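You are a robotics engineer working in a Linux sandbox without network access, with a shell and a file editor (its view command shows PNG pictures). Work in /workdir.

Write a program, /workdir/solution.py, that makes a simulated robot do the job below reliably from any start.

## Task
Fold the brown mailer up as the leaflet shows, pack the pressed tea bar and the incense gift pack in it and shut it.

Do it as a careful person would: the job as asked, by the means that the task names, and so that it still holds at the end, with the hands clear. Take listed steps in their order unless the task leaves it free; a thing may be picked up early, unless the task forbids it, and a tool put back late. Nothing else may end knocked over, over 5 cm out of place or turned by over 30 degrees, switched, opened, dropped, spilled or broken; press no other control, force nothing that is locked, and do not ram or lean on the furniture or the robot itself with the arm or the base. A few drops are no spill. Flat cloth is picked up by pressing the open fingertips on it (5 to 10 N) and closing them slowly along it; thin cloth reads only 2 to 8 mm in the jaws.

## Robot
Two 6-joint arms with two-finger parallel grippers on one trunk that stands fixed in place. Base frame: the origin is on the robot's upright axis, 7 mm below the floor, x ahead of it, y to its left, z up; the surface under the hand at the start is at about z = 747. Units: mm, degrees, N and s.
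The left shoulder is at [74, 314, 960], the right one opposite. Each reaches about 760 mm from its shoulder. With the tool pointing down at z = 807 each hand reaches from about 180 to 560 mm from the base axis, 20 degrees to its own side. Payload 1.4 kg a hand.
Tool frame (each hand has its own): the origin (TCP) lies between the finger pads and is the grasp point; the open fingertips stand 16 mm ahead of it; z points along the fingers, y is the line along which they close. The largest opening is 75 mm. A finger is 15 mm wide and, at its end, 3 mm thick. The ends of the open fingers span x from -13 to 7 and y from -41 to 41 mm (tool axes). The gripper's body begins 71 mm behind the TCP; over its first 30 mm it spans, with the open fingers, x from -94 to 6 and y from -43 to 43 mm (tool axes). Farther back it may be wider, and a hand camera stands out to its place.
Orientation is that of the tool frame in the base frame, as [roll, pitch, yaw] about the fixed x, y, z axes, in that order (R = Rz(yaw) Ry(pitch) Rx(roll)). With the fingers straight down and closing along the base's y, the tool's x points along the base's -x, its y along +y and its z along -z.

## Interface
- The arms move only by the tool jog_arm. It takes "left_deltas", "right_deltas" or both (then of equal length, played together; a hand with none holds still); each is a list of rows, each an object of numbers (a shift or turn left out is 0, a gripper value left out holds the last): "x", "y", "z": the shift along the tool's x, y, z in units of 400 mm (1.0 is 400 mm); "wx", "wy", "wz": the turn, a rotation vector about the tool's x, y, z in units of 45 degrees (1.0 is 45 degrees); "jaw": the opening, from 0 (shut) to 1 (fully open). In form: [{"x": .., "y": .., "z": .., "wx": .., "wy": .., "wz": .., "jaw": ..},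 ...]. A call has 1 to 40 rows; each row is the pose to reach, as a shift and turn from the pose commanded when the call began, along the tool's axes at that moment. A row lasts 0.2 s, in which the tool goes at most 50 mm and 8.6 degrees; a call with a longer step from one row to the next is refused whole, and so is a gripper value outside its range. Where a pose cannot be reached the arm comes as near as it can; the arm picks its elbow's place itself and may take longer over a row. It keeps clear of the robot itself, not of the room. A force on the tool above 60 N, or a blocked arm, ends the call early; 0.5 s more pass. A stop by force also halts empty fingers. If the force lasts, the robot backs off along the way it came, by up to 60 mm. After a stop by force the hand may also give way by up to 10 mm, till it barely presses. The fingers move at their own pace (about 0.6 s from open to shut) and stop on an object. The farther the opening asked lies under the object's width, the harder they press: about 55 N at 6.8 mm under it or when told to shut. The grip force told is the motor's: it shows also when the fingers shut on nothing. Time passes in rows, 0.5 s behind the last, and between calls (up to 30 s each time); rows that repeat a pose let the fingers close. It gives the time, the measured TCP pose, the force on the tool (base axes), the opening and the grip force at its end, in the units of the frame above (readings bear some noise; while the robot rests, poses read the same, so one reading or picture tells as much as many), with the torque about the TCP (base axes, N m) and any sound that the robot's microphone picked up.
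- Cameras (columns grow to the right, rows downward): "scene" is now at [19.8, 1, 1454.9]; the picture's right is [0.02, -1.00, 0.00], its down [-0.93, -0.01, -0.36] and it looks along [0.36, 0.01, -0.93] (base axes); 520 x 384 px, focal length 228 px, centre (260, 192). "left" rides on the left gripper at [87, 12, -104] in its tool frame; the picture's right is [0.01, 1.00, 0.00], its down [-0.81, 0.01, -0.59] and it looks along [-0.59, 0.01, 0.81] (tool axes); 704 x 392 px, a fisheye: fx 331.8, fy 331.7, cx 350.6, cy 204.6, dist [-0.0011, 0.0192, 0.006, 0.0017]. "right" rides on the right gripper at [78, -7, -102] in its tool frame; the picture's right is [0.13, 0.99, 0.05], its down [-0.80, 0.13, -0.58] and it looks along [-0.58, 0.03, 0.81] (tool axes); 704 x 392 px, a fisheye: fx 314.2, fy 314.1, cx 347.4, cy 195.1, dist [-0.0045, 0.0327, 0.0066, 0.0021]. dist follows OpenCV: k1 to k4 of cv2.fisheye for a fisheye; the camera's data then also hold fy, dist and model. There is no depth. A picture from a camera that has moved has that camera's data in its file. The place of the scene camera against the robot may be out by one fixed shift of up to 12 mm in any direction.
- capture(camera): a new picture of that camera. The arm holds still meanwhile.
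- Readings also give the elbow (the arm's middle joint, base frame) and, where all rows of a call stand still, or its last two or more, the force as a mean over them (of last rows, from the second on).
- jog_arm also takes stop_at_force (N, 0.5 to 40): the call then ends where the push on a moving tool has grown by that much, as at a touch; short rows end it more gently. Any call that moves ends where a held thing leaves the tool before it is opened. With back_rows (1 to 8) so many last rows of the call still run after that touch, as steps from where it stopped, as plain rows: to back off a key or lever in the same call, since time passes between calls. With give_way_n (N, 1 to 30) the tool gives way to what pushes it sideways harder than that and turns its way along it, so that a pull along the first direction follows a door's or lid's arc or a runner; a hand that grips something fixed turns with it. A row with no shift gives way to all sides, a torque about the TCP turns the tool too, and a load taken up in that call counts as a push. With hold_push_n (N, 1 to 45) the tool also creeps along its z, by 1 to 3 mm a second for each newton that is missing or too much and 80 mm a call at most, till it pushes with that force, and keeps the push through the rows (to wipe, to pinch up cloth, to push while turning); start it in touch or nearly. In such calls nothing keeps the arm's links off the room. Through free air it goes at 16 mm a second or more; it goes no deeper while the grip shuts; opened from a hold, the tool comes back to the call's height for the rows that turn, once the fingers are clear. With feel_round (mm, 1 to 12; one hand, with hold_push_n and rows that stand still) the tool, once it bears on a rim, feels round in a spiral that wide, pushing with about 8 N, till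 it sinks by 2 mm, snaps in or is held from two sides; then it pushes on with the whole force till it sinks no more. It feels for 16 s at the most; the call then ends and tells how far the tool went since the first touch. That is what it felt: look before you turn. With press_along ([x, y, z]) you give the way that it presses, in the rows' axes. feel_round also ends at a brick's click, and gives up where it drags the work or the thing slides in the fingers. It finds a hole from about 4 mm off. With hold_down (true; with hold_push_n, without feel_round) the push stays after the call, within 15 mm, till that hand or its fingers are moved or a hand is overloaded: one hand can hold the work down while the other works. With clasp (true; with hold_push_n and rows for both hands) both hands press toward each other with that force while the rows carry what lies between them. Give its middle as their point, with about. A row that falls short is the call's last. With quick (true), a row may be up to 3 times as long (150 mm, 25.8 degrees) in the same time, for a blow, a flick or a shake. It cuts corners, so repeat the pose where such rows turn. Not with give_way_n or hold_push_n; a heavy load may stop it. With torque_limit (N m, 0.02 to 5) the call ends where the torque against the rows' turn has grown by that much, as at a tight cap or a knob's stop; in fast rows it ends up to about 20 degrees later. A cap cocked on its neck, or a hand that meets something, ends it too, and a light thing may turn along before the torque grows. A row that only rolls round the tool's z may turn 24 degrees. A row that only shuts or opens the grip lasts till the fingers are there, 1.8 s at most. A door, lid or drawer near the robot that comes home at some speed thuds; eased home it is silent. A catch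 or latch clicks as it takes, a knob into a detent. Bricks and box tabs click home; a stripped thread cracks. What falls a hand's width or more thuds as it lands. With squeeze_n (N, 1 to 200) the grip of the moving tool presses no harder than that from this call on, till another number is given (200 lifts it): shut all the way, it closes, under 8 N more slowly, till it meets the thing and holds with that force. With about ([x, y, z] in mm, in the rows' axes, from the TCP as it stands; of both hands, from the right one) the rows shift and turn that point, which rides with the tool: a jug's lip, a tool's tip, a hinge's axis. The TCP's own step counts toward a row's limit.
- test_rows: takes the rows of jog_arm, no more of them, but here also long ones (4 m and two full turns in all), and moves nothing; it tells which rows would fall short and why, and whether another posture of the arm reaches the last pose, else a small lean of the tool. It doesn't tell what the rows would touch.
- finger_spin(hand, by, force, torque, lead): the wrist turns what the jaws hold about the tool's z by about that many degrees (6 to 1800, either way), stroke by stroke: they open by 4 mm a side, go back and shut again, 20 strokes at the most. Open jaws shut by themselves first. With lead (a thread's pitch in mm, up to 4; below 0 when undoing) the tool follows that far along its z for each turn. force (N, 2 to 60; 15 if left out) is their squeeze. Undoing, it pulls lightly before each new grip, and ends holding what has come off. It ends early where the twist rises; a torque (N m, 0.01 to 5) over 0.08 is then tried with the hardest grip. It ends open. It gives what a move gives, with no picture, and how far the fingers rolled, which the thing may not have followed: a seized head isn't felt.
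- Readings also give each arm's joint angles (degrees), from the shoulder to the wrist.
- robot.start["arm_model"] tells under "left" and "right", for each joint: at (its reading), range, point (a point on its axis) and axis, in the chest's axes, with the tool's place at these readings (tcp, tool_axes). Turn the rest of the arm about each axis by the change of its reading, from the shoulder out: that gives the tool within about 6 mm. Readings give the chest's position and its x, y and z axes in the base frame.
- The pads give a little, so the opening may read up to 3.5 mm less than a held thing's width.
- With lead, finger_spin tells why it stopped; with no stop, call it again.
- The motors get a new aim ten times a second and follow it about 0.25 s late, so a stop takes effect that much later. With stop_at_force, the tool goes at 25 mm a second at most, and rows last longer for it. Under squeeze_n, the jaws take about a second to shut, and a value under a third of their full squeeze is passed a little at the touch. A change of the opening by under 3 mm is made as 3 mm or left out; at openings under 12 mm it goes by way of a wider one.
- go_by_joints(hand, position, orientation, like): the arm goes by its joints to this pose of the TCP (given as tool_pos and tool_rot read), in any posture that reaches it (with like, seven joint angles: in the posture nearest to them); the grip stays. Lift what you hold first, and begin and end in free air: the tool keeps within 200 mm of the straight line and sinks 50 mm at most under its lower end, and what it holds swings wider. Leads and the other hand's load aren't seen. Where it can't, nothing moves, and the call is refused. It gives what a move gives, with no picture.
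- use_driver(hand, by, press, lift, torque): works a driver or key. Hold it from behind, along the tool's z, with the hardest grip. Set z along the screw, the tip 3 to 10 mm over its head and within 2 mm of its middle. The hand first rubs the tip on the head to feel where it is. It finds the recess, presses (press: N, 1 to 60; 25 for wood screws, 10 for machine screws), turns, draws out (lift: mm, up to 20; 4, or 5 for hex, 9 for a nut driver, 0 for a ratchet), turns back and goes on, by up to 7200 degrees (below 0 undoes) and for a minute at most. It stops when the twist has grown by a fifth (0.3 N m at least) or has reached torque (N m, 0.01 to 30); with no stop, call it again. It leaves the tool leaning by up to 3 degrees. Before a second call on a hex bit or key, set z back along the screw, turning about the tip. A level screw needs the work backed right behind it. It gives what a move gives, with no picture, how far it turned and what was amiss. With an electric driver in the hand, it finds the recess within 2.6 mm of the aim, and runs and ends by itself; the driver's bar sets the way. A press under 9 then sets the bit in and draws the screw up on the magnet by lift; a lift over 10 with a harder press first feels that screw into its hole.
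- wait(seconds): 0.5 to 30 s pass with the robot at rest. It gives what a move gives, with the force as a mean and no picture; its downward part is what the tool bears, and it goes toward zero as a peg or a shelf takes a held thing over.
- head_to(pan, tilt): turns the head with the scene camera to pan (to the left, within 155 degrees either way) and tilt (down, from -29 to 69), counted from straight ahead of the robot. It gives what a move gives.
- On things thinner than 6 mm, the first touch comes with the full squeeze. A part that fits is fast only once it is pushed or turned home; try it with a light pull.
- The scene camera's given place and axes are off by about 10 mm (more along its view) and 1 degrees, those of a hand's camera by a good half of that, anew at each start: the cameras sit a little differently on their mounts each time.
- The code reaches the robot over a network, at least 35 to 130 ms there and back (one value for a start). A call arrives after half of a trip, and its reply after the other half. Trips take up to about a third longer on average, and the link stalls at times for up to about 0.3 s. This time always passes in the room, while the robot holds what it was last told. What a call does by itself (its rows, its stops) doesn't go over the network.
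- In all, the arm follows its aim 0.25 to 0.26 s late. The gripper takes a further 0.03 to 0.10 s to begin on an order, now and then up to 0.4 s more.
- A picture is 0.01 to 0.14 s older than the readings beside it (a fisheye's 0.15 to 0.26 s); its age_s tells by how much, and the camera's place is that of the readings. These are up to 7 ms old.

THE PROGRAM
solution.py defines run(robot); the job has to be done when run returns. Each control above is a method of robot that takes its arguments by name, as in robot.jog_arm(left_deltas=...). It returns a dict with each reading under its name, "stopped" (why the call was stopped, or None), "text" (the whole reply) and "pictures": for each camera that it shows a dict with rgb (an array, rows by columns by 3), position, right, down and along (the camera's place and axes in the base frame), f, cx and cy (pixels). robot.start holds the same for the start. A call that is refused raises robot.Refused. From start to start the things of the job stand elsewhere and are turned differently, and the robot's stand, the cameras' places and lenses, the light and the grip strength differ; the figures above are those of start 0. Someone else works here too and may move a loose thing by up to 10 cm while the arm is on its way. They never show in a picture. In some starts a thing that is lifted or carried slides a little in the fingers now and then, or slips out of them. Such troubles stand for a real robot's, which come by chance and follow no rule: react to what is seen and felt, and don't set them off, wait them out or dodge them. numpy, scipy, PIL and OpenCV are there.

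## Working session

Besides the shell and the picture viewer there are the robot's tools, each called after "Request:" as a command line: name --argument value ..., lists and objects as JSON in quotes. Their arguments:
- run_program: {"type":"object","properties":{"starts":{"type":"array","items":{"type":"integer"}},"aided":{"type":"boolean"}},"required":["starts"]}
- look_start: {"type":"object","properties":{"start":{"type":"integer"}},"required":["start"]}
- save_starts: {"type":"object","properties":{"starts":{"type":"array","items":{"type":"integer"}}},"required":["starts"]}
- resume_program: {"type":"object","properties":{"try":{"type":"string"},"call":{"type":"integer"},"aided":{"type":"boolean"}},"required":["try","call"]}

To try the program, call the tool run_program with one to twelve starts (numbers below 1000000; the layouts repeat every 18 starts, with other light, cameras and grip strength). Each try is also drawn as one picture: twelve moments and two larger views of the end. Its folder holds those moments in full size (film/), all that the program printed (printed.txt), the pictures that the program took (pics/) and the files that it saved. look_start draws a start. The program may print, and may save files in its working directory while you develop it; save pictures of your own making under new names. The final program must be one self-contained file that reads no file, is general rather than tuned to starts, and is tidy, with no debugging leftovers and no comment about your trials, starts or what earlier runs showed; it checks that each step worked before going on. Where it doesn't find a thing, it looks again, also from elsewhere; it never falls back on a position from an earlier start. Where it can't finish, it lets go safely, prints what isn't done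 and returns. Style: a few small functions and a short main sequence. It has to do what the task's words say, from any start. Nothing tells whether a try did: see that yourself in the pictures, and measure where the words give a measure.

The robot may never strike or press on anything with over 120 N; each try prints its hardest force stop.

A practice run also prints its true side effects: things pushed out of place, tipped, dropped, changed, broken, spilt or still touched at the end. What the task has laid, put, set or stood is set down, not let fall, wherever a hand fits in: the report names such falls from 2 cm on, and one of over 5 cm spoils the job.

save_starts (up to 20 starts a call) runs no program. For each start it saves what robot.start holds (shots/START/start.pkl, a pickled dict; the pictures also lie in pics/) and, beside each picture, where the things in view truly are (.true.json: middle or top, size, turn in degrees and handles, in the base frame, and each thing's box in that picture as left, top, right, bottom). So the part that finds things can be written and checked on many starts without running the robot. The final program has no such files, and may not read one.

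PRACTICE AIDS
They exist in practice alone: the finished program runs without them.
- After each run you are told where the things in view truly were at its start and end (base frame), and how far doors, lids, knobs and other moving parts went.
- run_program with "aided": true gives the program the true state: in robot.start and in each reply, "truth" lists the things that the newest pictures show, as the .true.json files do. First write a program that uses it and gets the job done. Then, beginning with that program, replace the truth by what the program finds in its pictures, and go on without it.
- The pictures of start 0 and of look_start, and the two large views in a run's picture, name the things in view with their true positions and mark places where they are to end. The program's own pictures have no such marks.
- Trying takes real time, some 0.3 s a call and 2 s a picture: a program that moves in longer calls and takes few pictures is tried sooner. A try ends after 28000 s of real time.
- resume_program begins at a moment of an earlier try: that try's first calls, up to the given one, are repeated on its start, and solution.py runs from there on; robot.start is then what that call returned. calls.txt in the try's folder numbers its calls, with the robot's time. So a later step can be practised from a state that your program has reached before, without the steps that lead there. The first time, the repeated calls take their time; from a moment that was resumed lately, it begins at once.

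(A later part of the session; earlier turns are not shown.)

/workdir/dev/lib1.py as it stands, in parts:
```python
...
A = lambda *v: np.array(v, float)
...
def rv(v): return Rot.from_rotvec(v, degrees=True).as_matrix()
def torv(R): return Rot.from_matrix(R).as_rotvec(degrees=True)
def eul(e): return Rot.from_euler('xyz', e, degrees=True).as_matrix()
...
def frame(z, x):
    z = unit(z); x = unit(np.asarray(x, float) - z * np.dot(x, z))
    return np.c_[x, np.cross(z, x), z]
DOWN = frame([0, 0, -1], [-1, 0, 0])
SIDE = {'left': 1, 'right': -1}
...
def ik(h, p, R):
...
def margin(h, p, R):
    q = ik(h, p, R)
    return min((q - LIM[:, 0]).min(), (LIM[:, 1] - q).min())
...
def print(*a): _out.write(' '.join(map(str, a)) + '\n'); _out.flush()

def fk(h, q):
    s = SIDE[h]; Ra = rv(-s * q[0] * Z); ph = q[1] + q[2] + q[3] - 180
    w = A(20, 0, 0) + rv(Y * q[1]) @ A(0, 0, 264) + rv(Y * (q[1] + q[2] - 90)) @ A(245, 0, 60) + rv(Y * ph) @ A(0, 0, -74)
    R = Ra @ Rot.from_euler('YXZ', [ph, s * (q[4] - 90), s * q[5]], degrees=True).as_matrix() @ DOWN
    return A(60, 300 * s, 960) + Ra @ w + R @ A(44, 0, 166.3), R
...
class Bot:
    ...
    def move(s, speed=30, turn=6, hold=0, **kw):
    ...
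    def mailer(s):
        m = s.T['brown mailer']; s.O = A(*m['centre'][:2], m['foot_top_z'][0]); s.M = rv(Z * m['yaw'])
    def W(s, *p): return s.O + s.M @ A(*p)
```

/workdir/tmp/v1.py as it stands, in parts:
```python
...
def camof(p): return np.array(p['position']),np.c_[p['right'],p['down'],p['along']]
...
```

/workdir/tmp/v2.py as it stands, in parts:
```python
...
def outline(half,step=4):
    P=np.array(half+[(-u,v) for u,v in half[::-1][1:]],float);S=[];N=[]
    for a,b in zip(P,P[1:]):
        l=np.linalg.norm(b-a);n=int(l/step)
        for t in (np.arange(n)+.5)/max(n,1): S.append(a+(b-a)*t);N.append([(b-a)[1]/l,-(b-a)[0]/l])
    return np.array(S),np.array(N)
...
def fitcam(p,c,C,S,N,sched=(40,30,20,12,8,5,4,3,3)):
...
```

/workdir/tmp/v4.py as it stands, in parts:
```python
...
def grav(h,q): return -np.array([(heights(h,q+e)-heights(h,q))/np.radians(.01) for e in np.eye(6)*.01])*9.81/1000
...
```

```bash
cd /workdir/tmp && cat > v5.py <<'E'
from v4 import *
np.set_printoptions(precision=2)
for run in ('005_start0','005_start17'):
    dd=pickle.load(open(f'../runs/{run}/data.pkl','rb'))
    for h in SIDE:
        d=[x for x in D if x[0]==run and x[2]==h];rec=[];mv=[m for m in dd if m[0]==h]
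        for _,i,_,p,c,C,st,M,O in d:
            tp,tR=np.array(st[h+'_tool_pos']),eul(st[h+'_tool_rot']);c0,C0=camof(p);q=ik(h,tp,tR)
            k=[j for j,m in enumerate(mv) if np.allclose(m[3],tp)][0]
            a,b=mv[k-1],mv[k];s=np.zeros(6);q0=ik(h,a[1],a[2])
            for t in np.linspace(0,1,40):
                q1=ik(h,a[1]+(b[1]-a[1])*t,a[2]@rv(torv(a[2].T@b[2])*t));s=np.clip(s+(q1-q0)/.8,-1,1);q0=q1
            rec.append((q,tR.T@(c0-tp),tR.T@C0,O+M@c,M@C,grav(h,q),O,s))
        for mode in (0,1):
            def f(x,full=0):
                r=[]
                for q,mc,mC,c,C,g,O,s in rec:
                    p,R=fk(h,q+x[:6]+x[15:21]*g+mode*x[21:27]*s)
                    cc=p+R@(mc+x[6:9]);CC=R@mC@rv(x[9:12]);B=rv(Z*x[14]);c=O+B@(c-O)+A(*x[12:14],0);C=B@C
                    t=CC.T@(p+R[:,2]*60-cc)
                    r.append(np.r_[cc+CC@t-c-C@t,torv(CC@C.T)*3])
                if full: return np.array(r)
                return np.r_[np.ravel(r),x[:6]/3,x[6:9]/6,x[9:12],x[12:15]/.5,x[15:]/2]
            x=least_squares(f,np.zeros(27)).x;r=f(x,1)
            print(run,h,mode,'rms',np.sqrt((r**2).mean(0)),'dq',x[:6],'mount',x[6:12],'blank',x[12:15]);
            print('      ',x[15:21],x[21:27])
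            if h=='left' and not mode and run[-1]=='7':
                for rr,e in zip(r,rec): print(rr,e[-1],e[0].round())
E
python3 v5.py
```

```text
005_start0 left 0 rms [0.85 3.65 1.28 1.54 0.92 2.02] dq [-0.4  -1.22 -0.33 -0.15  0.48  0.69] mount [-5.69  0.53  5.24  0.81  0.6  -0.14] blank [-0.99  0.81  0.33]
       [0.   0.08 0.19 0.98 0.85 1.87] [0. 0. 0. 0. 0. 0.]
005_start0 left 1 rms [1.3  1.93 1.27 1.13 0.75 1.96] dq [-0.28 -0.22  0.31 -0.78  0.64  1.27] mount [-5.14  1.41  1.74  0.87  0.49 -0.09] blank [-0.5   0.3   0.65]
       [-0.    0.03  0.08  0.68  0.67  2.02] [-0.41 -0.14 -0.14 -0.26 -0.21 -0.61]
005_start0 right 0 rms [1.29 1.87 0.85 1.11 0.57 1.19] dq [-0.63 -0.16 -3.19 -0.37 -0.64  0.5 ] mount [ 2.8   1.67 -0.77  0.06 -0.13 -0.19] blank [-0.15 -0.28  0.4 ]
       [0.   0.01 0.67 0.45 0.4  1.73] [0. 0. 0. 0. 0. 0.]
005_start0 right 1 rms [0.99 1.33 0.67 0.94 0.49 1.1 ] dq [-0.55 -0.5  -1.88 -0.38 -0.68  0.54] mount [ 3.35  1.46 -1.57 -0.04 -0.19 -0.16] blank [ 0.03 -0.01  0.23]
       [-0.    0.08  0.37  0.77  0.54  0.62] [-0.23 -0.19 -0.06  0.07 -0.07 -0.26]
005_start17 left 0 rms [1.41 3.88 1.01 1.14 1.04 1.82] dq [-1.16  0.95 -1.67  3.13  0.15  2.13] mount [-11.67  -0.37   2.17  -0.05   0.2   -0.15] blank [-1.11  0.73  0.8 ]
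       [-0.    0.    0.04  1.21  0.74  1.71] [0. 0. 0. 0. 0. 0.]
[ 1.95 -1.99 -2.45  1.14  1.2  -2.04] [ 1.  1. -1.  1.  1.  1.] [ 38.  36. 101.  51. 123.  14.]
[-0.24  0.07  1.92 -2.48  1.29 -1.76] [-1. -1.  1.  1. -1. -1.] [ 33.  20. 108.  54.  75. -11.]
[ 0.64 -3.57 -0.17  0.74  0.52  3.25] [ 1.  1. -1. -1.  1.  1.] [ 46.  29. 102.  23.  88.  69.]
[-0.58  9.08  0.29 -1.03 -0.33  0.76] [-1.   -1.    1.   -0.61 -1.    1.  ] [ 20.  17. 116.  21.  83.  76.]
[-3.24 -5.59  0.25 -0.28  0.45 -1.01] [ 1.   -0.57  1.    1.   -1.   -1.  ] [ 28.  15. 126.  25.  63.  70.]
[-0.01  1.09  0.3   0.66  0.54 -0.25] [-1.    1.   -1.    1.    0.53 -1.  ] [27. 33. 87. 59. 63. 40.]
[-1.06 -1.24  0.4   1.14 -0.13  2.21] [ 1.   -0.82  1.   -1.    1.    1.  ] [ 41.  24. 101.  22.  91.  80.]
[-0.83  2.03 -0.57 -0.8   2.4   0.54] [-1.  1. -1.  1. -1. -1.] [23. 37. 90. 42. 59. 74.]
[ 0.49  4.56 -1.33 -0.33 -1.47 -2.95] [-1.   -1.    1.   -0.84  1.   -1.  ] [ 19.  35.  80.  68.  70. -40.]
[-2.19 -0.95  0.09 -0.85 -0.65  0.14] [ 1.  1. -1.  1.  1.  1.] [ 56.  56.  68.  76. 123.  10.]
[ 1.02  0.69 -0.39 -1.75 -0.56  2.7 ] [-1. -1.  1. -1. -1.  1.] [31. 42. 78. 74. 89. 50.]
[ 1.46 -2.08  1.31 -0.1  -1.28 -2.31] [ 1.   -1.    1.   -1.    0.64 -1.  ] [ 47.  37.  97.  33. 103. -24.]
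[-0.19  5.24  0.4  -0.97  0.84  0.34] [-1.    1.   -1.    1.    1.    0.48] [ 42.  39.  89.  62. 106. -25.]
[-1.67 -4.41  0.01  1.4   0.22  0.45] [ 1.  1. -1. -1. -1.  1.] [45. 44. 62. 51. 83. -8.]
005_start17 left 1 rms [1.31 1.94 1.09 0.83 0.95 1.68] dq [-0.99  1.99 -0.72  2.47  0.29  2.66] mount [-11.     0.25  -2.13  -0.06   0.23  -0.29] blank [-0.66  0.3   1.24]
       [-0.   -0.04 -0.14  0.81  0.5   1.75] [-0.47 -0.2  -0.17 -0.33 -0.21 -0.53]
005_start17 right 0 rms [1.62 2.52 1.91 1.25 0.95 1.22] dq [-0.87  1.72 -0.97  1.2   1.41 -0.55] mount [ 5.06 -3.43 -2.65 -0.1  -0.33 -0.12] blank [-1.12 -1.1  -0.13]
       [-0.   -0.03  0.03  1.1  -1.06  1.18] [0. 0. 0. 0. 0. 0.]
005_start17 right 1 rms [1.35 1.86 1.56 0.89 0.93 1.2 ] dq [-0.7   0.66 -0.13  1.31  1.51 -0.3 ] mount [ 5.13 -4.06 -2.85 -0.03 -0.36 -0.02] blank [-1.2  -1.15 -0.33]
       [ 0.    0.07 -0.15  1.17 -1.08  0.65] [-0.26 -0.29 -0.09 -0.12 -0.21 -0.12]
```

```bash
cd /workdir && python3 - <<'E'
import pickle,cv2,numpy as np
ims=[]
for run,rg in (('005_start17',range(1,15)),('005_start0',range(15,29))):
    L=pickle.load(open(f'runs/{run}/log.pkl','rb'))
    a=np.array([list(L[i]['pictures'].values())[0]['rgb'] for i in rg]).astype('f4').mean(0)
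    a=(255*(a/160).clip(0,1)**.7).astype('u1')[100:392,130:630,::-1]
    a=cv2.resize(a,None,fx=2.5,fy=2.5,interpolation=cv2.INTER_CUBIC);ims.append(a)
cv2.imwrite('tmp/a.png',np.vstack(ims))
E
```

```text
(no output)
```

View /workdir/tmp/a.png

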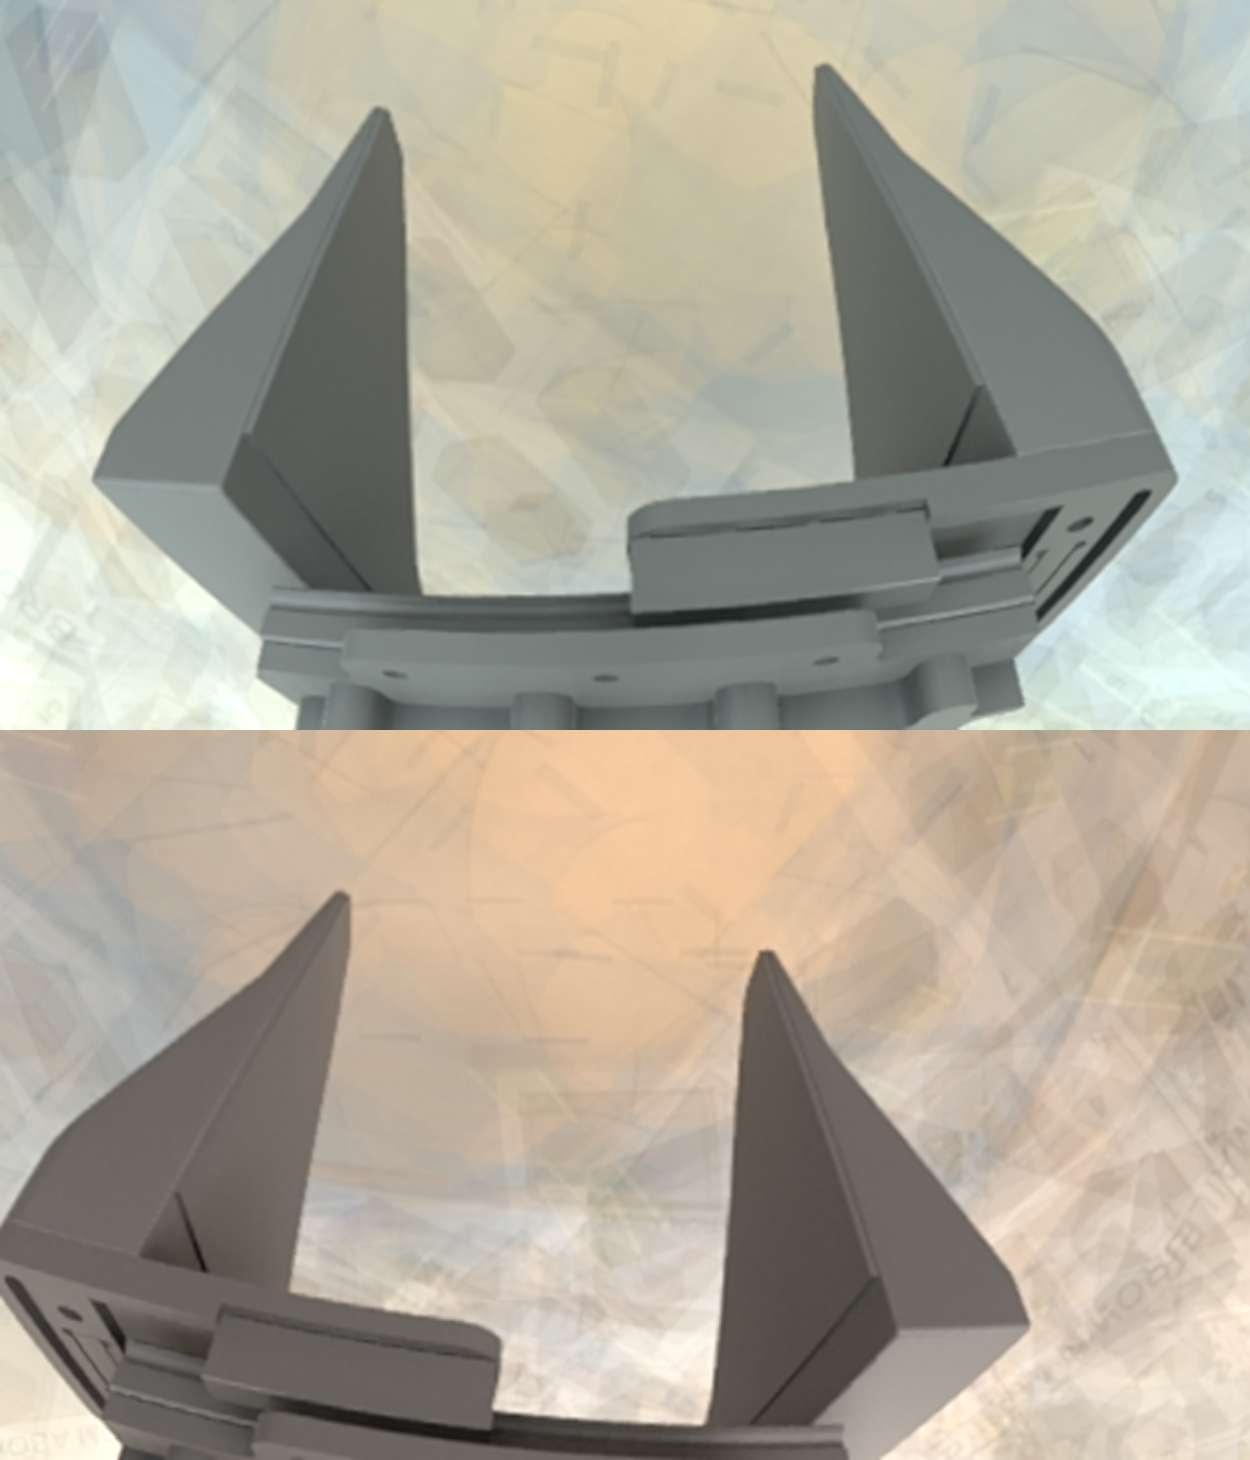

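```bash
cd /workdir && python3 - <<'E'
import json
for i in range(18):
    T={t['name']:t for t in json.load(open(f'shots/{i}/pics/000_scene.true.json'))['things']}
    print(i,*[(n[:6],[int(x) for x in T[n]['centre'][:2]],int(T[n]['yaw'])) for n in T if n in('brown mailer','pressed tea bar','incense gift pack') or 'mailer' not in n])
E
cat > dev/e10.py <<'E'
def run(robot):
    b = Bot(robot); b.mailer(); W = b.W
    rng = np.random.default_rng(int(b.O[0]))
    park = {h:(A(300,420*SIDE[h],950),DOWN,75) for h in SIDE}
    b.move(**park); b.snap('scene')
    def snap(h,kind):
        b.snap(h); b.log[-1].update(way=b.way[h],kind=kind,des=b.des[h])
    for h in SIDE:
        k = 0
        while k < 12:
            p = A(rng.uniform(280,430), b.O[1]+rng.uniform(-120,120), b.O[2]+rng.uniform(70,200))
            R = rv(A(rng.uniform(-40,40),rng.uniform(-30,30),0))@rv(Z*rng.uniform(-110,80)*SIDE[h])@DOWN
            if margin(h,p,R) < 8 or (p+R@A(100,0,-104))[0]<200: continue
            try: b.move(**{h:(p,R,75)}, speed=40, turn=7, hold=3)
            except RuntimeError: continue
            snap(h,'free'); k += 1
        for g in (75,50,25,0):
            b.move(**{h:(W(0,0,60),DOWN,g)},hold=5); snap(h,'gap')
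        s=SIDE[h]
        for R in (DOWN, frame([0,-s*.8,-1],[-1,0,0]), frame([0,s*.6,-1],[-1,0,0]), frame([0,-s*.4,-1],[0,s,0]), frame([0,s*.4,-1],[0,s,0])):
            t=lambda z:(W(0,0,z)-R[:,2]*16,R,0)
            try:
                b.move(**{h:t(40)}); b.move(**{h:t(-10)},speed=8,hold=3); snap(h,'touch'); b.move(**{h:t(40)})
            except RuntimeError as e: print(e)
        b.move(**{h:(W(0,0,100),DOWN,0)})
        b.move(**{h:park[h]})
    b.snap('scene')
E
cat dev/lib1.py dev/e10.py > solution.py
```

```text
0 ('brown ', [326, 63], -89) ('presse', [373, 350], -83) ('incens', [337, -251], 53)
1 ('brown ', [406, -38], 14) ('presse', [395, -266], 169) ('incens', [306, 420], -38)
2 ('brown ', [444, -54], -170) ('presse', [344, 205], -137) ('incens', [316, -364], -124)
3 ('brown ', [305, -127], -110) ('presse', [335, -452], -140) ('incens', [317, 190], 128)
4 ('brown ', [379, 63], -4) ('presse', [388, -111], -11) ('incens', [397, 395], 4)
5 ('brown ', [474, 10], 140) ('presse', [391, -323], 26) ('incens', [259, 338], 53)
6 ('brown ', [414, -38], 109) ('presse', [328, -416], 93) ('incens', [479, 216], -154) ('leafle', [637, -280], -114)
7 ('brown ', [358, -38], -77) ('presse', [445, -325], -177) ('incens', [237, 241], -143)
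8 ('brown ', [322, -92], -136) ('presse', [378, -376], -60) ('incens', [276, 143], -17)
9 ('brown ', [399, -64], 174) ('presse', [393, 139], -65) ('incens', [228, -560], 153)
10 ('brown ', [409, -34], -145) ('presse', [349, 276], 57) ('incens', [490, -360], 176)
11 ('brown ', [386, -73], -76) ('presse', [614, -383], -92) ('incens', [452, 282], 163)
12 ('brown ', [407, -257], 19) ('presse', [368, -503], 9) ('incens', [320, 243], 13)
13 ('brown ', [443, 61], -100) ('presse', [401, 354], -172) ('incens', [426, -336], -45)
14 ('brown ', [350, -173], 170) ('presse', [458, 106], -69) ('incens', [494, -427], -48)
15 ('brown ', [311, -31], -88) ('presse', [225, 351], -180) ('incens', [577, -173], 33)
16 ('brown ', [481, -144], -88) ('presse', [489, -467], 70) ('incens', [410, 185], 140)
17 ('brown ', [395, 37], -88) ('presse', [402, 321], -76) ('incens', [464, -356], -45)
```

Request:
run_program --starts '[7,10,4]' --aided true

```text
start 7: the program ran to its end; ended at 167 s after 99 calls; force stops 0; side effects: none; picture: runs/015_start7/film.png
truly, at the start (base frame, mm): brown mailer middle [358.0, -38.0, 736.0], turned -77.0 degrees; pressed tea bar middle [445.0, -325.0, 742.0], turned -177.0 degrees; brown mailer inside top [362.0, -37.0, 737.0], turned -77.0 degrees; incense gift pack middle [237.0, 241.0, 743.0], turned -143.0 degrees; brown mailer left wall top middle [322.0, 119.0, 736.0], turned to 0.0 degrees (shut 90.0, open 0.0); brown mailer left inner wall middle [315.0, 150.0, 736.0], turned to 0.0 degrees (shut 90.0, open 0.0); brown mailer left outer wall middle [329.0, 87.0, 736.0], turned to -0.0 degrees (shut 90.0, open 0.0); brown mailer left front ear middle [251.0, 59.0, 736.0], turned to -0.0 degrees (shut 90.0, open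 0.0); brown mailer left back ear middle [411.0, 96.0, 736.0], turned to 0.0 degrees (shut 90.0, open 0.0); brown mailer right front ear middle [304.0, -172.0, 736.0], turned to -0.0 degrees (shut 90.0, open 0.0); brown mailer right wall top middle [394.0, -195.0, 736.0], turned to 0.0 degrees (shut 90.0, open 0.0); brown mailer right inner wall middle [401.0, -227.0, 736.0], turned to 0.0 degrees (shut 90.0, open 0.0); brown mailer right outer wall middle [386.0, -163.0, 736.0], turned to -0.0 degrees (shut 90.0, open 0.0); brown mailer front wall middle [277.0, -57.0, 736.0], turned to 0.0 degrees (shut 90.0, open 0.0); brown mailer left lid wing middle [495.0, 104.0, 736.0], turned to 0.0 degrees (shut 90.0, open 0.0); brown mailer back wall middle [439.0, -20.0, 736.0], turned to -0.0 degrees (shut 90.0, open 0.0)
truly, at the end (base frame, mm): brown mailer middle [368.0, -42.0, 736.0], turned -77.0 degrees; pressed tea bar middle [445.0, -325.0, 742.0], turned -177.0 degrees; brown mailer inside top [372.0, -41.0, 737.0], turned -77.0 degrees; incense gift pack middle [237.0, 241.0, 743.0], turned -143.0 degrees; brown mailer right inner wall middle [413.0, -230.0, 736.0], turned to -0.0 degrees (shut 90.0, open 0.0); brown mailer right front ear middle [316.0, -177.0, 736.0], turned to 0.0 degrees (shut 90.0, open 0.0); brown mailer right wall top middle [405.0, -199.0, 736.0], turned to -0.0 degrees (shut 90.0, open 0.0); brown mailer right outer wall middle [398.0, -167.0, 736.0], turned to 0.0 degrees (shut 90.0, open 0.0); brown mailer left inner wall middle [323.0, 145.0, 736.0], turned to -0.0 degrees (shut 90.0, open 0.0); brown mailer left wall top middle [330.0, 114.0, 736.0], turned to -0.0 degrees (shut 90.0, open 0.0); brown mailer right back ear middle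 [475.0, -139.0, 736.0], turned to 0.0 degrees (shut 90.0, open 0.0); brown mailer left outer wall middle [338.0, 82.0, 736.0], turned to 0.0 degrees (shut 90.0, open 0.0); brown mailer front wall middle [287.0, -62.0, 736.0], turned to 0.0 degrees (shut 90.0, open 0.0); brown mailer left back ear middle [420.0, 92.0, 736.0], turned to 0.0 degrees (shut 90.0, open 0.0); brown mailer left front ear middle [260.0, 54.0, 736.0], turned to 0.0 degrees (shut 90.0, open 0.0); brown mailer left lid wing middle [504.0, 102.0, 736.0], turned to 0.0 degrees (shut 90.0, open 0.0)
truly, parts that move: brown mailer left wall top turns from 90 (shut) to 0 (open) degrees: 0 at the start, 0 to 0 on the way, -0 at the end; brown mailer left inner wall turns from 90 (shut) to 0 (open) degrees: 0 at the start, 0 to 0 on the way, -0 at the end; brown mailer left outer wall turns from 90 (shut) to 0 (open) degrees: -0 at the start, -0 to -0 on the way, 0 at the end; brown mailer left front ear turns from 90 (shut) to 0 (open) degrees: -0 at the start, -0 to -0 on the way, 0 at the end; brown mailer left back ear turns from 90 (shut) to 0 (open) degrees: 0 at the start, 0 to 0 on the way, 0 at the end; brown mailer right front ear turns from 90 (shut) to 0 (open) degrees: -0 at the start, -0 to -0 on the way, 0 at the end; brown mailer right wall top turns from 90 (shut) to 0 (open) degrees: 0 at the start, 0 to 0 on the way, -0 at the end; brown mailer right inner wall turns from 90 (shut) to 0 (open) degrees: 0 at the start, 0 to 0 on the way, -0 at the end

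start 10: the program crashed; ended at 98 s after 59 calls; force stops 0; side effects: none; picture: runs/015_start10/film.png
truly, at the start (base frame, mm): brown mailer middle [409.0, -34.0, 750.0], turned -145.0 degrees; pressed tea bar middle [349.0, 276.0, 757.0], turned 57.0 degrees; brown mailer inside top [411.0, -37.0, 751.0], turned -145.0 degrees; incense gift pack middle [490.0, -360.0, 757.0], turned 176.0 degrees; brown mailer right front ear middle [265.0, -34.0, 750.0], turned to -0.0 degrees (shut 90.0, open 0.0); brown mailer front wall middle [361.0, 34.0, 750.0], turned to 0.0 degrees (shut 90.0, open 0.0); brown mailer right outer wall middle [304.0, -107.0, 750.0], turned to -0.0 degrees (shut 90.0, open 0.0); brown mailer right wall top middle [277.0, -126.0, 750.0], turned to 0.0 degrees (shut 90.0, open 0.0); brown mailer right inner wall middle [251.0, -144.0, 750.0], turned to 0.0 degrees (shut 90.0, open 0.0); brown mailer right back ear middle [359.0, -169.0, 750.0], turned to 0.0 degrees (shut 90.0, open 0.0); brown mailer left front ear middle [459.0, 101.0, 750.0], turned to -0.0 degrees (shut 90.0, open 0.0); brown mailer right lid wing middle [415.0, -232.0, 750.0], turned to 0.0 degrees (shut 90.0, open 0.0); brown mailer back wall middle [457.0, -102.0, 750.0], turned to -0.0 degrees (shut 90.0, open 0.0); brown mailer left outer wall middle [514.0, 39.0, 750.0], turned to -0.0 degrees (shut 90.0, open 0.0); brown mailer lid middle [504.0, -170.0, 750.0], turned to -0.0 degrees (shut 90.0, open 0.0); brown mailer left wall top middle [541.0, 58.0, 750.0], turned to 0.0 degrees (shut 90.0, open 0.0)
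truly, at the end (base frame, mm): brown mailer middle [411.0, -36.0, 750.0], turned -145.0 degrees; pressed tea bar middle [349.0, 276.0, 757.0], turned 57.0 degrees; brown mailer inside top [413.0, -40.0, 751.0], turned -145.0 degrees; incense gift pack middle [490.0, -360.0, 757.0], turned 176.0 degrees; brown mailer back wall middle [459.0, -105.0, 750.0], turned to -0.0 degrees (shut 90.0, open 0.0); brown mailer right back ear middle [361.0, -172.0, 750.0], turned to 0.0 degrees (shut 90.0, open 0.0); brown mailer right outer wall middle [306.0, -110.0, 750.0], turned to 0.0 degrees (shut 90.0, open 0.0); brown mailer right wall top middle [279.0, -128.0, 750.0], turned to -0.0 degrees (shut 90.0, open 0.0); brown mailer front wall middle [363.0, 32.0, 750.0], turned to 0.0 degrees (shut 90.0, open 0.0); brown mailer lid middle [506.0, -172.0, 750.0], turned to 0.0 degrees (shut 90.0, open 0.0); brown mailer right lid wing middle [417.0, -234.0, 750.0], turned to 0.0 degrees (shut 90.0, open 0.0); brown mailer right front ear middle [267.0, -37.0, 750.0], turned to 0.0 degrees (shut 90.0, open 0.0); brown mailer right inner wall middle [253.0, -147.0, 750.0], turned to -0.0 degrees (shut 90.0, open 0.0); brown mailer left back ear middle [555.0, -36.0, 750.0], turned to 0.0 degrees (shut 90.0, open 0.0); brown mailer left outer wall middle [516.0, 37.0, 750.0], turned to 0.0 degrees (shut 90.0, open 0.0); brown mailer left lid wing middle [595.0, -110.0, 750.0], turned to 0.0 degrees (shut 90.0, open 0.0)
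truly, parts that move: brown mailer right front ear turns from 90 (shut) to 0 (open) degrees: -0 at the start, -0 to -0 on the way, 0 at the end; brown mailer front wall turns from 90 (shut) to 0 (open) degrees: 0 at the start, 0 to 0 on the way, 0 at the end; brown mailer right outer wall turns from 90 (shut) to 0 (open) degrees: -0 at the start, -0 to -0 on the way, 0 at the end; brown mailer right wall top turns from 90 (shut) to 0 (open) degrees: 0 at the start, 0 to 0 on the way, -0 at the end; brown mailer right inner wall turns from 90 (shut) to 0 (open) degrees: 0 at the start, 0 to 0 on the way, -0 at the end; brown mailer right back ear turns from 90 (shut) to 0 (open) degrees: 0 at the start, 0 to 0 on the way, 0 at the end; brown mailer left front ear turns from 90 (shut) to 0 (open) degrees: -0 at the start, -0 to -0 on the way, 0 at the end; brown mailer right lid wing turns from 90 (shut) to 0 (open) degrees: 0 at the start, 0 to 0 on the way, 0 at the end
Traceback (most recent call last):
  File "solution.py", line 118, in run
    try: b.move(**{h:(p,R,75)}, speed=40, turn=7, hold=3)
         ~~~~~~^^^^^^^^^^^^^^^^^^^^^^^^^^^^^^^^^^^^^^^^^^
  File "solution.py", line 93, in move
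    s.last = s.r.jog_arm(**kw); s.n += 1
             ~~~~~~~~~~~^^^^^^
Refused: row 1 steps farther than a row can; nothing moved

start 4: the program crashed; ended at 19 s after 11 calls; force stops 0; side effects: none; picture: runs/015_start4/film.png
truly, at the start (base frame, mm): brown mailer middle [379.0, 63.0, 745.0], turned -4.0 degrees; pressed tea bar middle [388.0, -111.0, 751.0], turned -11.0 degrees; brown mailer inside top [379.0, 67.0, 746.0], turned -4.0 degrees; incense gift pack middle [397.0, 395.0, 751.0], turned 4.0 degrees; brown mailer left lid wing middle [283.0, 236.0, 745.0], turned to 0.0 degrees (shut 90.0, open 0.0); brown mailer lid middle [391.0, 228.0, 745.0], turned to -0.0 degrees (shut 90.0, open 0.0); brown mailer left back ear middle [267.0, 153.0, 745.0], turned to 0.0 degrees (shut 90.0, open 0.0); brown mailer tuck flap middle [396.0, 306.0, 745.0], turned to -0.0 degrees (shut 90.0, open 0.0); brown mailer back wall middle [385.0, 146.0, 745.0], turned to -0.0 degrees (shut 90.0, open 0.0); brown mailer left outer wall middle [252.0, 72.0, 745.0], turned to -0.0 degrees (shut 90.0, open 0.0); brown mailer left wall top middle [219.0, 74.0, 745.0], turned to -0.0 degrees (shut 90.0, open 0.0); brown mailer right lid wing middle [499.0, 221.0, 745.0], turned to 0.0 degrees (shut 90.0, open 0.0); brown mailer left inner wall middle [187.0, 77.0, 745.0], turned to -0.0 degrees (shut 90.0, open 0.0); brown mailer right back ear middle [503.0, 136.0, 745.0], turned to 0.0 degrees (shut 90.0, open 0.0); brown mailer left front ear middle [255.0, -11.0, 745.0], turned to -0.0 degrees (shut 90.0, open 0.0); brown mailer front wall middle [373.0, -20.0, 745.0], turned to 0.0 degrees (shut 90.0, open 0.0)
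truly, at the end (base frame, mm): brown mailer middle [379.0, 63.0, 745.0], turned -4.0 degrees; pressed tea bar middle [388.0, -111.0, 751.0], turned -11.0 degrees; brown mailer inside top [379.0, 67.0, 746.0], turned -4.0 degrees; incense gift pack middle [397.0, 395.0, 751.0], turned 4.0 degrees; brown mailer front wall middle [373.0, -20.0, 745.0], turned to 0.0 degrees (shut 90.0, open 0.0); brown mailer left front ear middle [255.0, -11.0, 745.0], turned to -0.0 degrees (shut 90.0, open 0.0); brown mailer right front ear middle [492.0, -27.0, 745.0], turned to -0.0 degrees (shut 90.0, open 0.0); brown mailer left outer wall middle [252.0, 72.0, 745.0], turned to -0.0 degrees (shut 90.0, open 0.0); brown mailer right outer wall middle [507.0, 54.0, 745.0], turned to -0.0 degrees (shut 90.0, open 0.0); brown mailer back wall middle [385.0, 146.0, 745.0], turned to -0.0 degrees (shut 90.0, open 0.0); brown mailer left wall top middle [219.0, 74.0, 745.0], turned to -0.0 degrees (shut 90.0, open 0.0); brown mailer right wall top middle [540.0, 52.0, 745.0], turned to 0.0 degrees (shut 90.0, open 0.0); brown mailer left back ear middle [267.0, 153.0, 745.0], turned to 0.0 degrees (shut 90.0, open 0.0); brown mailer right back ear middle [503.0, 136.0, 745.0], turned to 0.0 degrees (shut 90.0, open 0.0); brown mailer left inner wall middle [187.0, 77.0, 745.0], turned to -0.0 degrees (shut 90.0, open 0.0); brown mailer right inner wall middle [572.0, 49.0, 745.0], turned to 0.0 degrees (shut 90.0, open 0.0)
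truly, parts that move: brown mailer left lid wing turns from 90 (shut) to 0 (open) degrees: 0 at the start, 0 to 0 on the way, 0 at the end; brown mailer lid turns from 90 (shut) to 0 (open) degrees: -0 at the start, -0 to -0 on the way, -0 at the end; brown mailer left back ear turns from 90 (shut) to 0 (open) degrees: 0 at the start, 0 to 0 on the way, 0 at the end; brown mailer tuck flap turns from 90 (shut) to 0 (open) degrees: -0 at the start, -0 to -0 on the way, -0 at the end; brown mailer back wall turns from 90 (shut) to 0 (open) degrees: -0 at the start, -0 to -0 on the way, -0 at the end; brown mailer left outer wall turns from 90 (shut) to 0 (open) degrees: -0 at the start, -0 to -0 on the way, -0 at the end; brown mailer left wall top turns from 90 (shut) to 0 (open) degrees: -0 at the start, -0 to -0 on the way, -0 at the end; brown mailer right lid wing turns from 90 (shut) to 0 (open) degrees: 0 at the start, 0 to 0 on the way, 0 at the end
Traceback (most recent call last):
  File "solution.py", line 118, in run
    try: b.move(**{h:(p,R,75)}, speed=40, turn=7, hold=3)
         ~~~~~~^^^^^^^^^^^^^^^^^^^^^^^^^^^^^^^^^^^^^^^^^^
  File "solution.py", line 93, in move
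    s.last = s.r.jog_arm(**kw); s.n += 1
             ~~~~~~~~~~~^^^^^^
Refused: row 1 steps farther than a row can; nothing moved
```

```bash
cd /workdir/tmp && cat > v7.py <<'E'
from v4 import *
np.set_printoptions(precision=2)
S,N=outline(half);ALL={}
for run,h in (('015_start7','left'),('015_start7','right'),('015_start10','left')):
    L=pickle.load(open(f'../runs/{run}/log.pkl','rb'));rec=[]
    for i,l in enumerate(L):
        (hh,p),=l['pictures'].items()
        T={t['name']:t for t in l['truth']}
        if 'brown mailer' in T: m=T['brown mailer']
        if hh!=h: continue
        M=rv(Z*m['yaw']);O=A(*m['centre'][:2],m['foot_top_z'][0]);st=l['state']
        c0,C0=camof(p);c,C,ok,r,mm=fitcam(p,M.T@(c0-O),M.T@C0,S,N)
        tp,tR=np.array(st[h+'_tool_pos']),eul(st[h+'_tool_rot']);q=ik(h,tp,tR)
        rec.append((q,tR.T@(c0-tp),tR.T@C0,O+M@c,M@C,grav(h,q),O,l['way'],l['kind'],p,st))
    ALL[run,h]=rec
    for mode in (0,1):
        def f(x,full=0):
            r=[]
            for q,mc,mC,c,C,g,O,s,kind,_,_ in rec:
                if kind=='touch' and full<2: continue
                p,R=fk(h,q+x[:6]+x[15:21]*g+mode*x[21:27]*s)
                cc=p+R@(mc+x[6:9]);CC=R@mC@rv(x[9:12]);B=rv(Z*x[14]);c=O+B@(c-O)+A(*x[12:14],0);C=B@C
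                t=CC.T@(p+R[:,2]*60-cc)
                r.append(np.r_[cc+CC@t-c-C@t,torv(CC@C.T)*3])
                if full==2 and kind!='free':
                    t=CC.T@(p+R[:,2]*16-cc);print(kind,r[-1][:3],'tip z model %.1f cam %.1f'%((cc+CC@t-O)[2],(c+C@t-O)[2]),R[2])
            if full: return np.array(r)
            return np.r_[np.ravel(r),x[:6]/3,x[6:9]/6,x[9:12],x[12:15]/.5,x[15:]/2]
        x=least_squares(f,np.zeros(27)).x;r=f(x,1)
        print(run,h,mode,'rms',np.sqrt((r**2).mean(0)),'dq',x[:6],'mount',x[6:12],'blank',x[12:15]);
        print('      ',x[15:21],x[21:27])
    f(x,2)
pickle.dump(ALL,open('all15.pkl','wb'))
E
python3 v7.py; cd ..; python3 - <<'E'
import pickle,cv2,numpy as np
L=pickle.load(open('runs/015_start7/log.pkl','rb'))
ims=[cv2.resize((255*(l['pictures']['left']['rgb'][100:392,150:610,::-1]/180.).clip(0,1)**.6).astype('u1'),None,fx=2,fy=2,interpolation=cv2.INTER_CUBIC) for l in L if l.get('kind')=='gap' and 'left' in l['pictures']]
cv2.imwrite('tmp/a.png',np.vstack([np.hstack(ims[:2]),np.hstack(ims[2:])]))
E
```

```text
015_start7 left 0 rms [1.08 1.31 0.54 0.84 0.5  0.86] dq [ 0.85 -0.96  0.37 -0.86  2.11 -0.55] mount [ 4.16  2.71 -0.75 -0.46 -0.25 -0.46] blank [-0.11  0.21 -0.42]
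       [-0.    0.07 -0.04  0.99  1.01 -0.68] [0. 0. 0. 0. 0. 0.]
015_start7 left 1 rms [0.59 1.15 0.42 0.85 0.56 0.69] dq [ 0.81 -1.31  0.29 -0.8   2.16 -0.48] mount [ 3.6   2.5  -0.2  -0.49 -0.31 -0.49] blank [-0.07  0.15 -0.37]
       [-0.    0.09 -0.01  1.    0.92 -0.54] [-0.17 -0.04 -0.01  0.03 -0.   -0.01]
gap [ 0.06 -1.16 -0.2 ] tip z model 43.5 cam 43.7 [-0.04  0.02 -1.  ]
gap [ 0.13 -0.55 -0.19] tip z model 43.5 cam 43.7 [-0.04  0.02 -1.  ]
gap [-0.17 -0.6  -0.16] tip z model 43.8 cam 44.0 [-0.04  0.02 -1.  ]
gap [ 0.01 -0.69 -0.08] tip z model 43.8 cam 43.9 [-0.04  0.02 -1.  ]
touch [-0.11 -1.63 -1.05] tip z model 3.6 cam 4.7 [-0.04  0.02 -1.  ]
touch [-1.78 -0.21 -0.52] tip z model 3.5 cam 3.6 [-0.03 -0.64 -0.77]
touch [ 0.3  -0.13 -1.31] tip z model 5.6 cam 7.0 [-0.36  0.05 -0.93]
015_start7 right 0 rms [1.51 3.05 0.95 0.87 0.87 0.86] dq [-1.33  3.41 -2.89  3.43  1.58  0.61] mount [ 9.92 -4.01 -3.68 -0.46 -0.51 -0.02] blank [-1.32 -0.88 -1.05]
       [ 0.   -0.11  0.15  0.51 -0.98  0.54] [0. 0. 0. 0. 0. 0.]
015_start7 right 1 rms [0.74 1.87 0.85 0.76 0.84 1.03] dq [-1.17  3.72 -3.52  3.45  1.62  0.71] mount [10.   -4.18 -4.59 -0.48 -0.48 -0.04] blank [-0.95 -0.56 -1.16]
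       [-0.   -0.12  0.24  0.26 -1.73 -1.05] [-0.38  0.02  0.06 -0.01 -0.27 -0.13]
gap [ 0.01  1.23 -0.67] tip z model 38.7 cam 39.4 [ 0.03 -0.06 -1.  ]
gap [ 0.05  1.25 -0.63] tip z model 38.7 cam 39.3 [ 0.03 -0.06 -1.  ]
gap [ 0.06  1.21 -0.64] tip z model 38.7 cam 39.4 [ 0.03 -0.06 -1.  ]
gap [ 0.03  0.97 -0.6 ] tip z model 38.7 cam 39.3 [ 0.03 -0.06 -1.  ]
touch [-0.64  0.66 -2.64] tip z model -3.3 cam -0.7 [ 0.03 -0.06 -1.  ]
touch [ -2.33 -10.48  -1.92] tip z model -2.9 cam -0.6 [ 0.07  0.64 -0.76]
touch [-1.22  4.57 -2.81] tip z model -1.4 cam 1.5 [-0.31  0.04 -0.95]
touch [-3.09  2.03 -1.93] tip z model 0.6 cam 2.2 [ 0.44  0.01 -0.9 ]
015_start10 left 0 rms [3.17 1.98 1.31 1.14 1.14 0.83] dq [ 0.31 -6.84  7.08 -7.76 -2.44  1.86] mount [-2.6   0.21 10.09 -0.33  0.44 -0.16] blank [ 1.25 -0.99 -1.19]
       [-0.    0.33 -0.19  1.31  1.25  0.48] [0. 0. 0. 0. 0. 0.]
015_start10 left 1 rms [3.04 1.68 1.28 1.27 1.24 0.86] dq [ 0.34 -6.72  7.65 -7.89 -2.33  1.97] mount [-2.57  0.    9.47 -0.24  0.33 -0.23] blank [ 1.08 -0.85 -1.11]
       [-0.    0.32 -0.25  1.16  1.74  0.56] [ 0.03 -0.1  -0.27 -0.25  0.23 -0.  ]
gap [-2.04 -1.2   0.77] tip z model 36.5 cam 35.7 [-0.03 -0.07 -1.  ]
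gap [-2.67 -1.92  0.63] tip z model 36.8 cam 36.1 [-0.03 -0.07 -1.  ]
gap [-2.45 -1.54  0.81] tip z model 36.2 cam 35.3 [-0.03 -0.07 -1.  ]
gap [-2.28 -1.92  0.7 ] tip z model 36.0 cam 35.3 [-0.03 -0.07 -1.  ]
touch [-2.51 -2.3   1.94] tip z model 0.5 cam -1.5 [-0.03 -0.08 -1.  ]
touch [-5.24  3.31  1.37] tip z model 1.7 cam 0.0 [-0.02 -0.68 -0.74]
touch [-1.33  2.85  1.94] tip z model 3.1 cam 1.0 [-0.44  0.03 -0.9 ]
```

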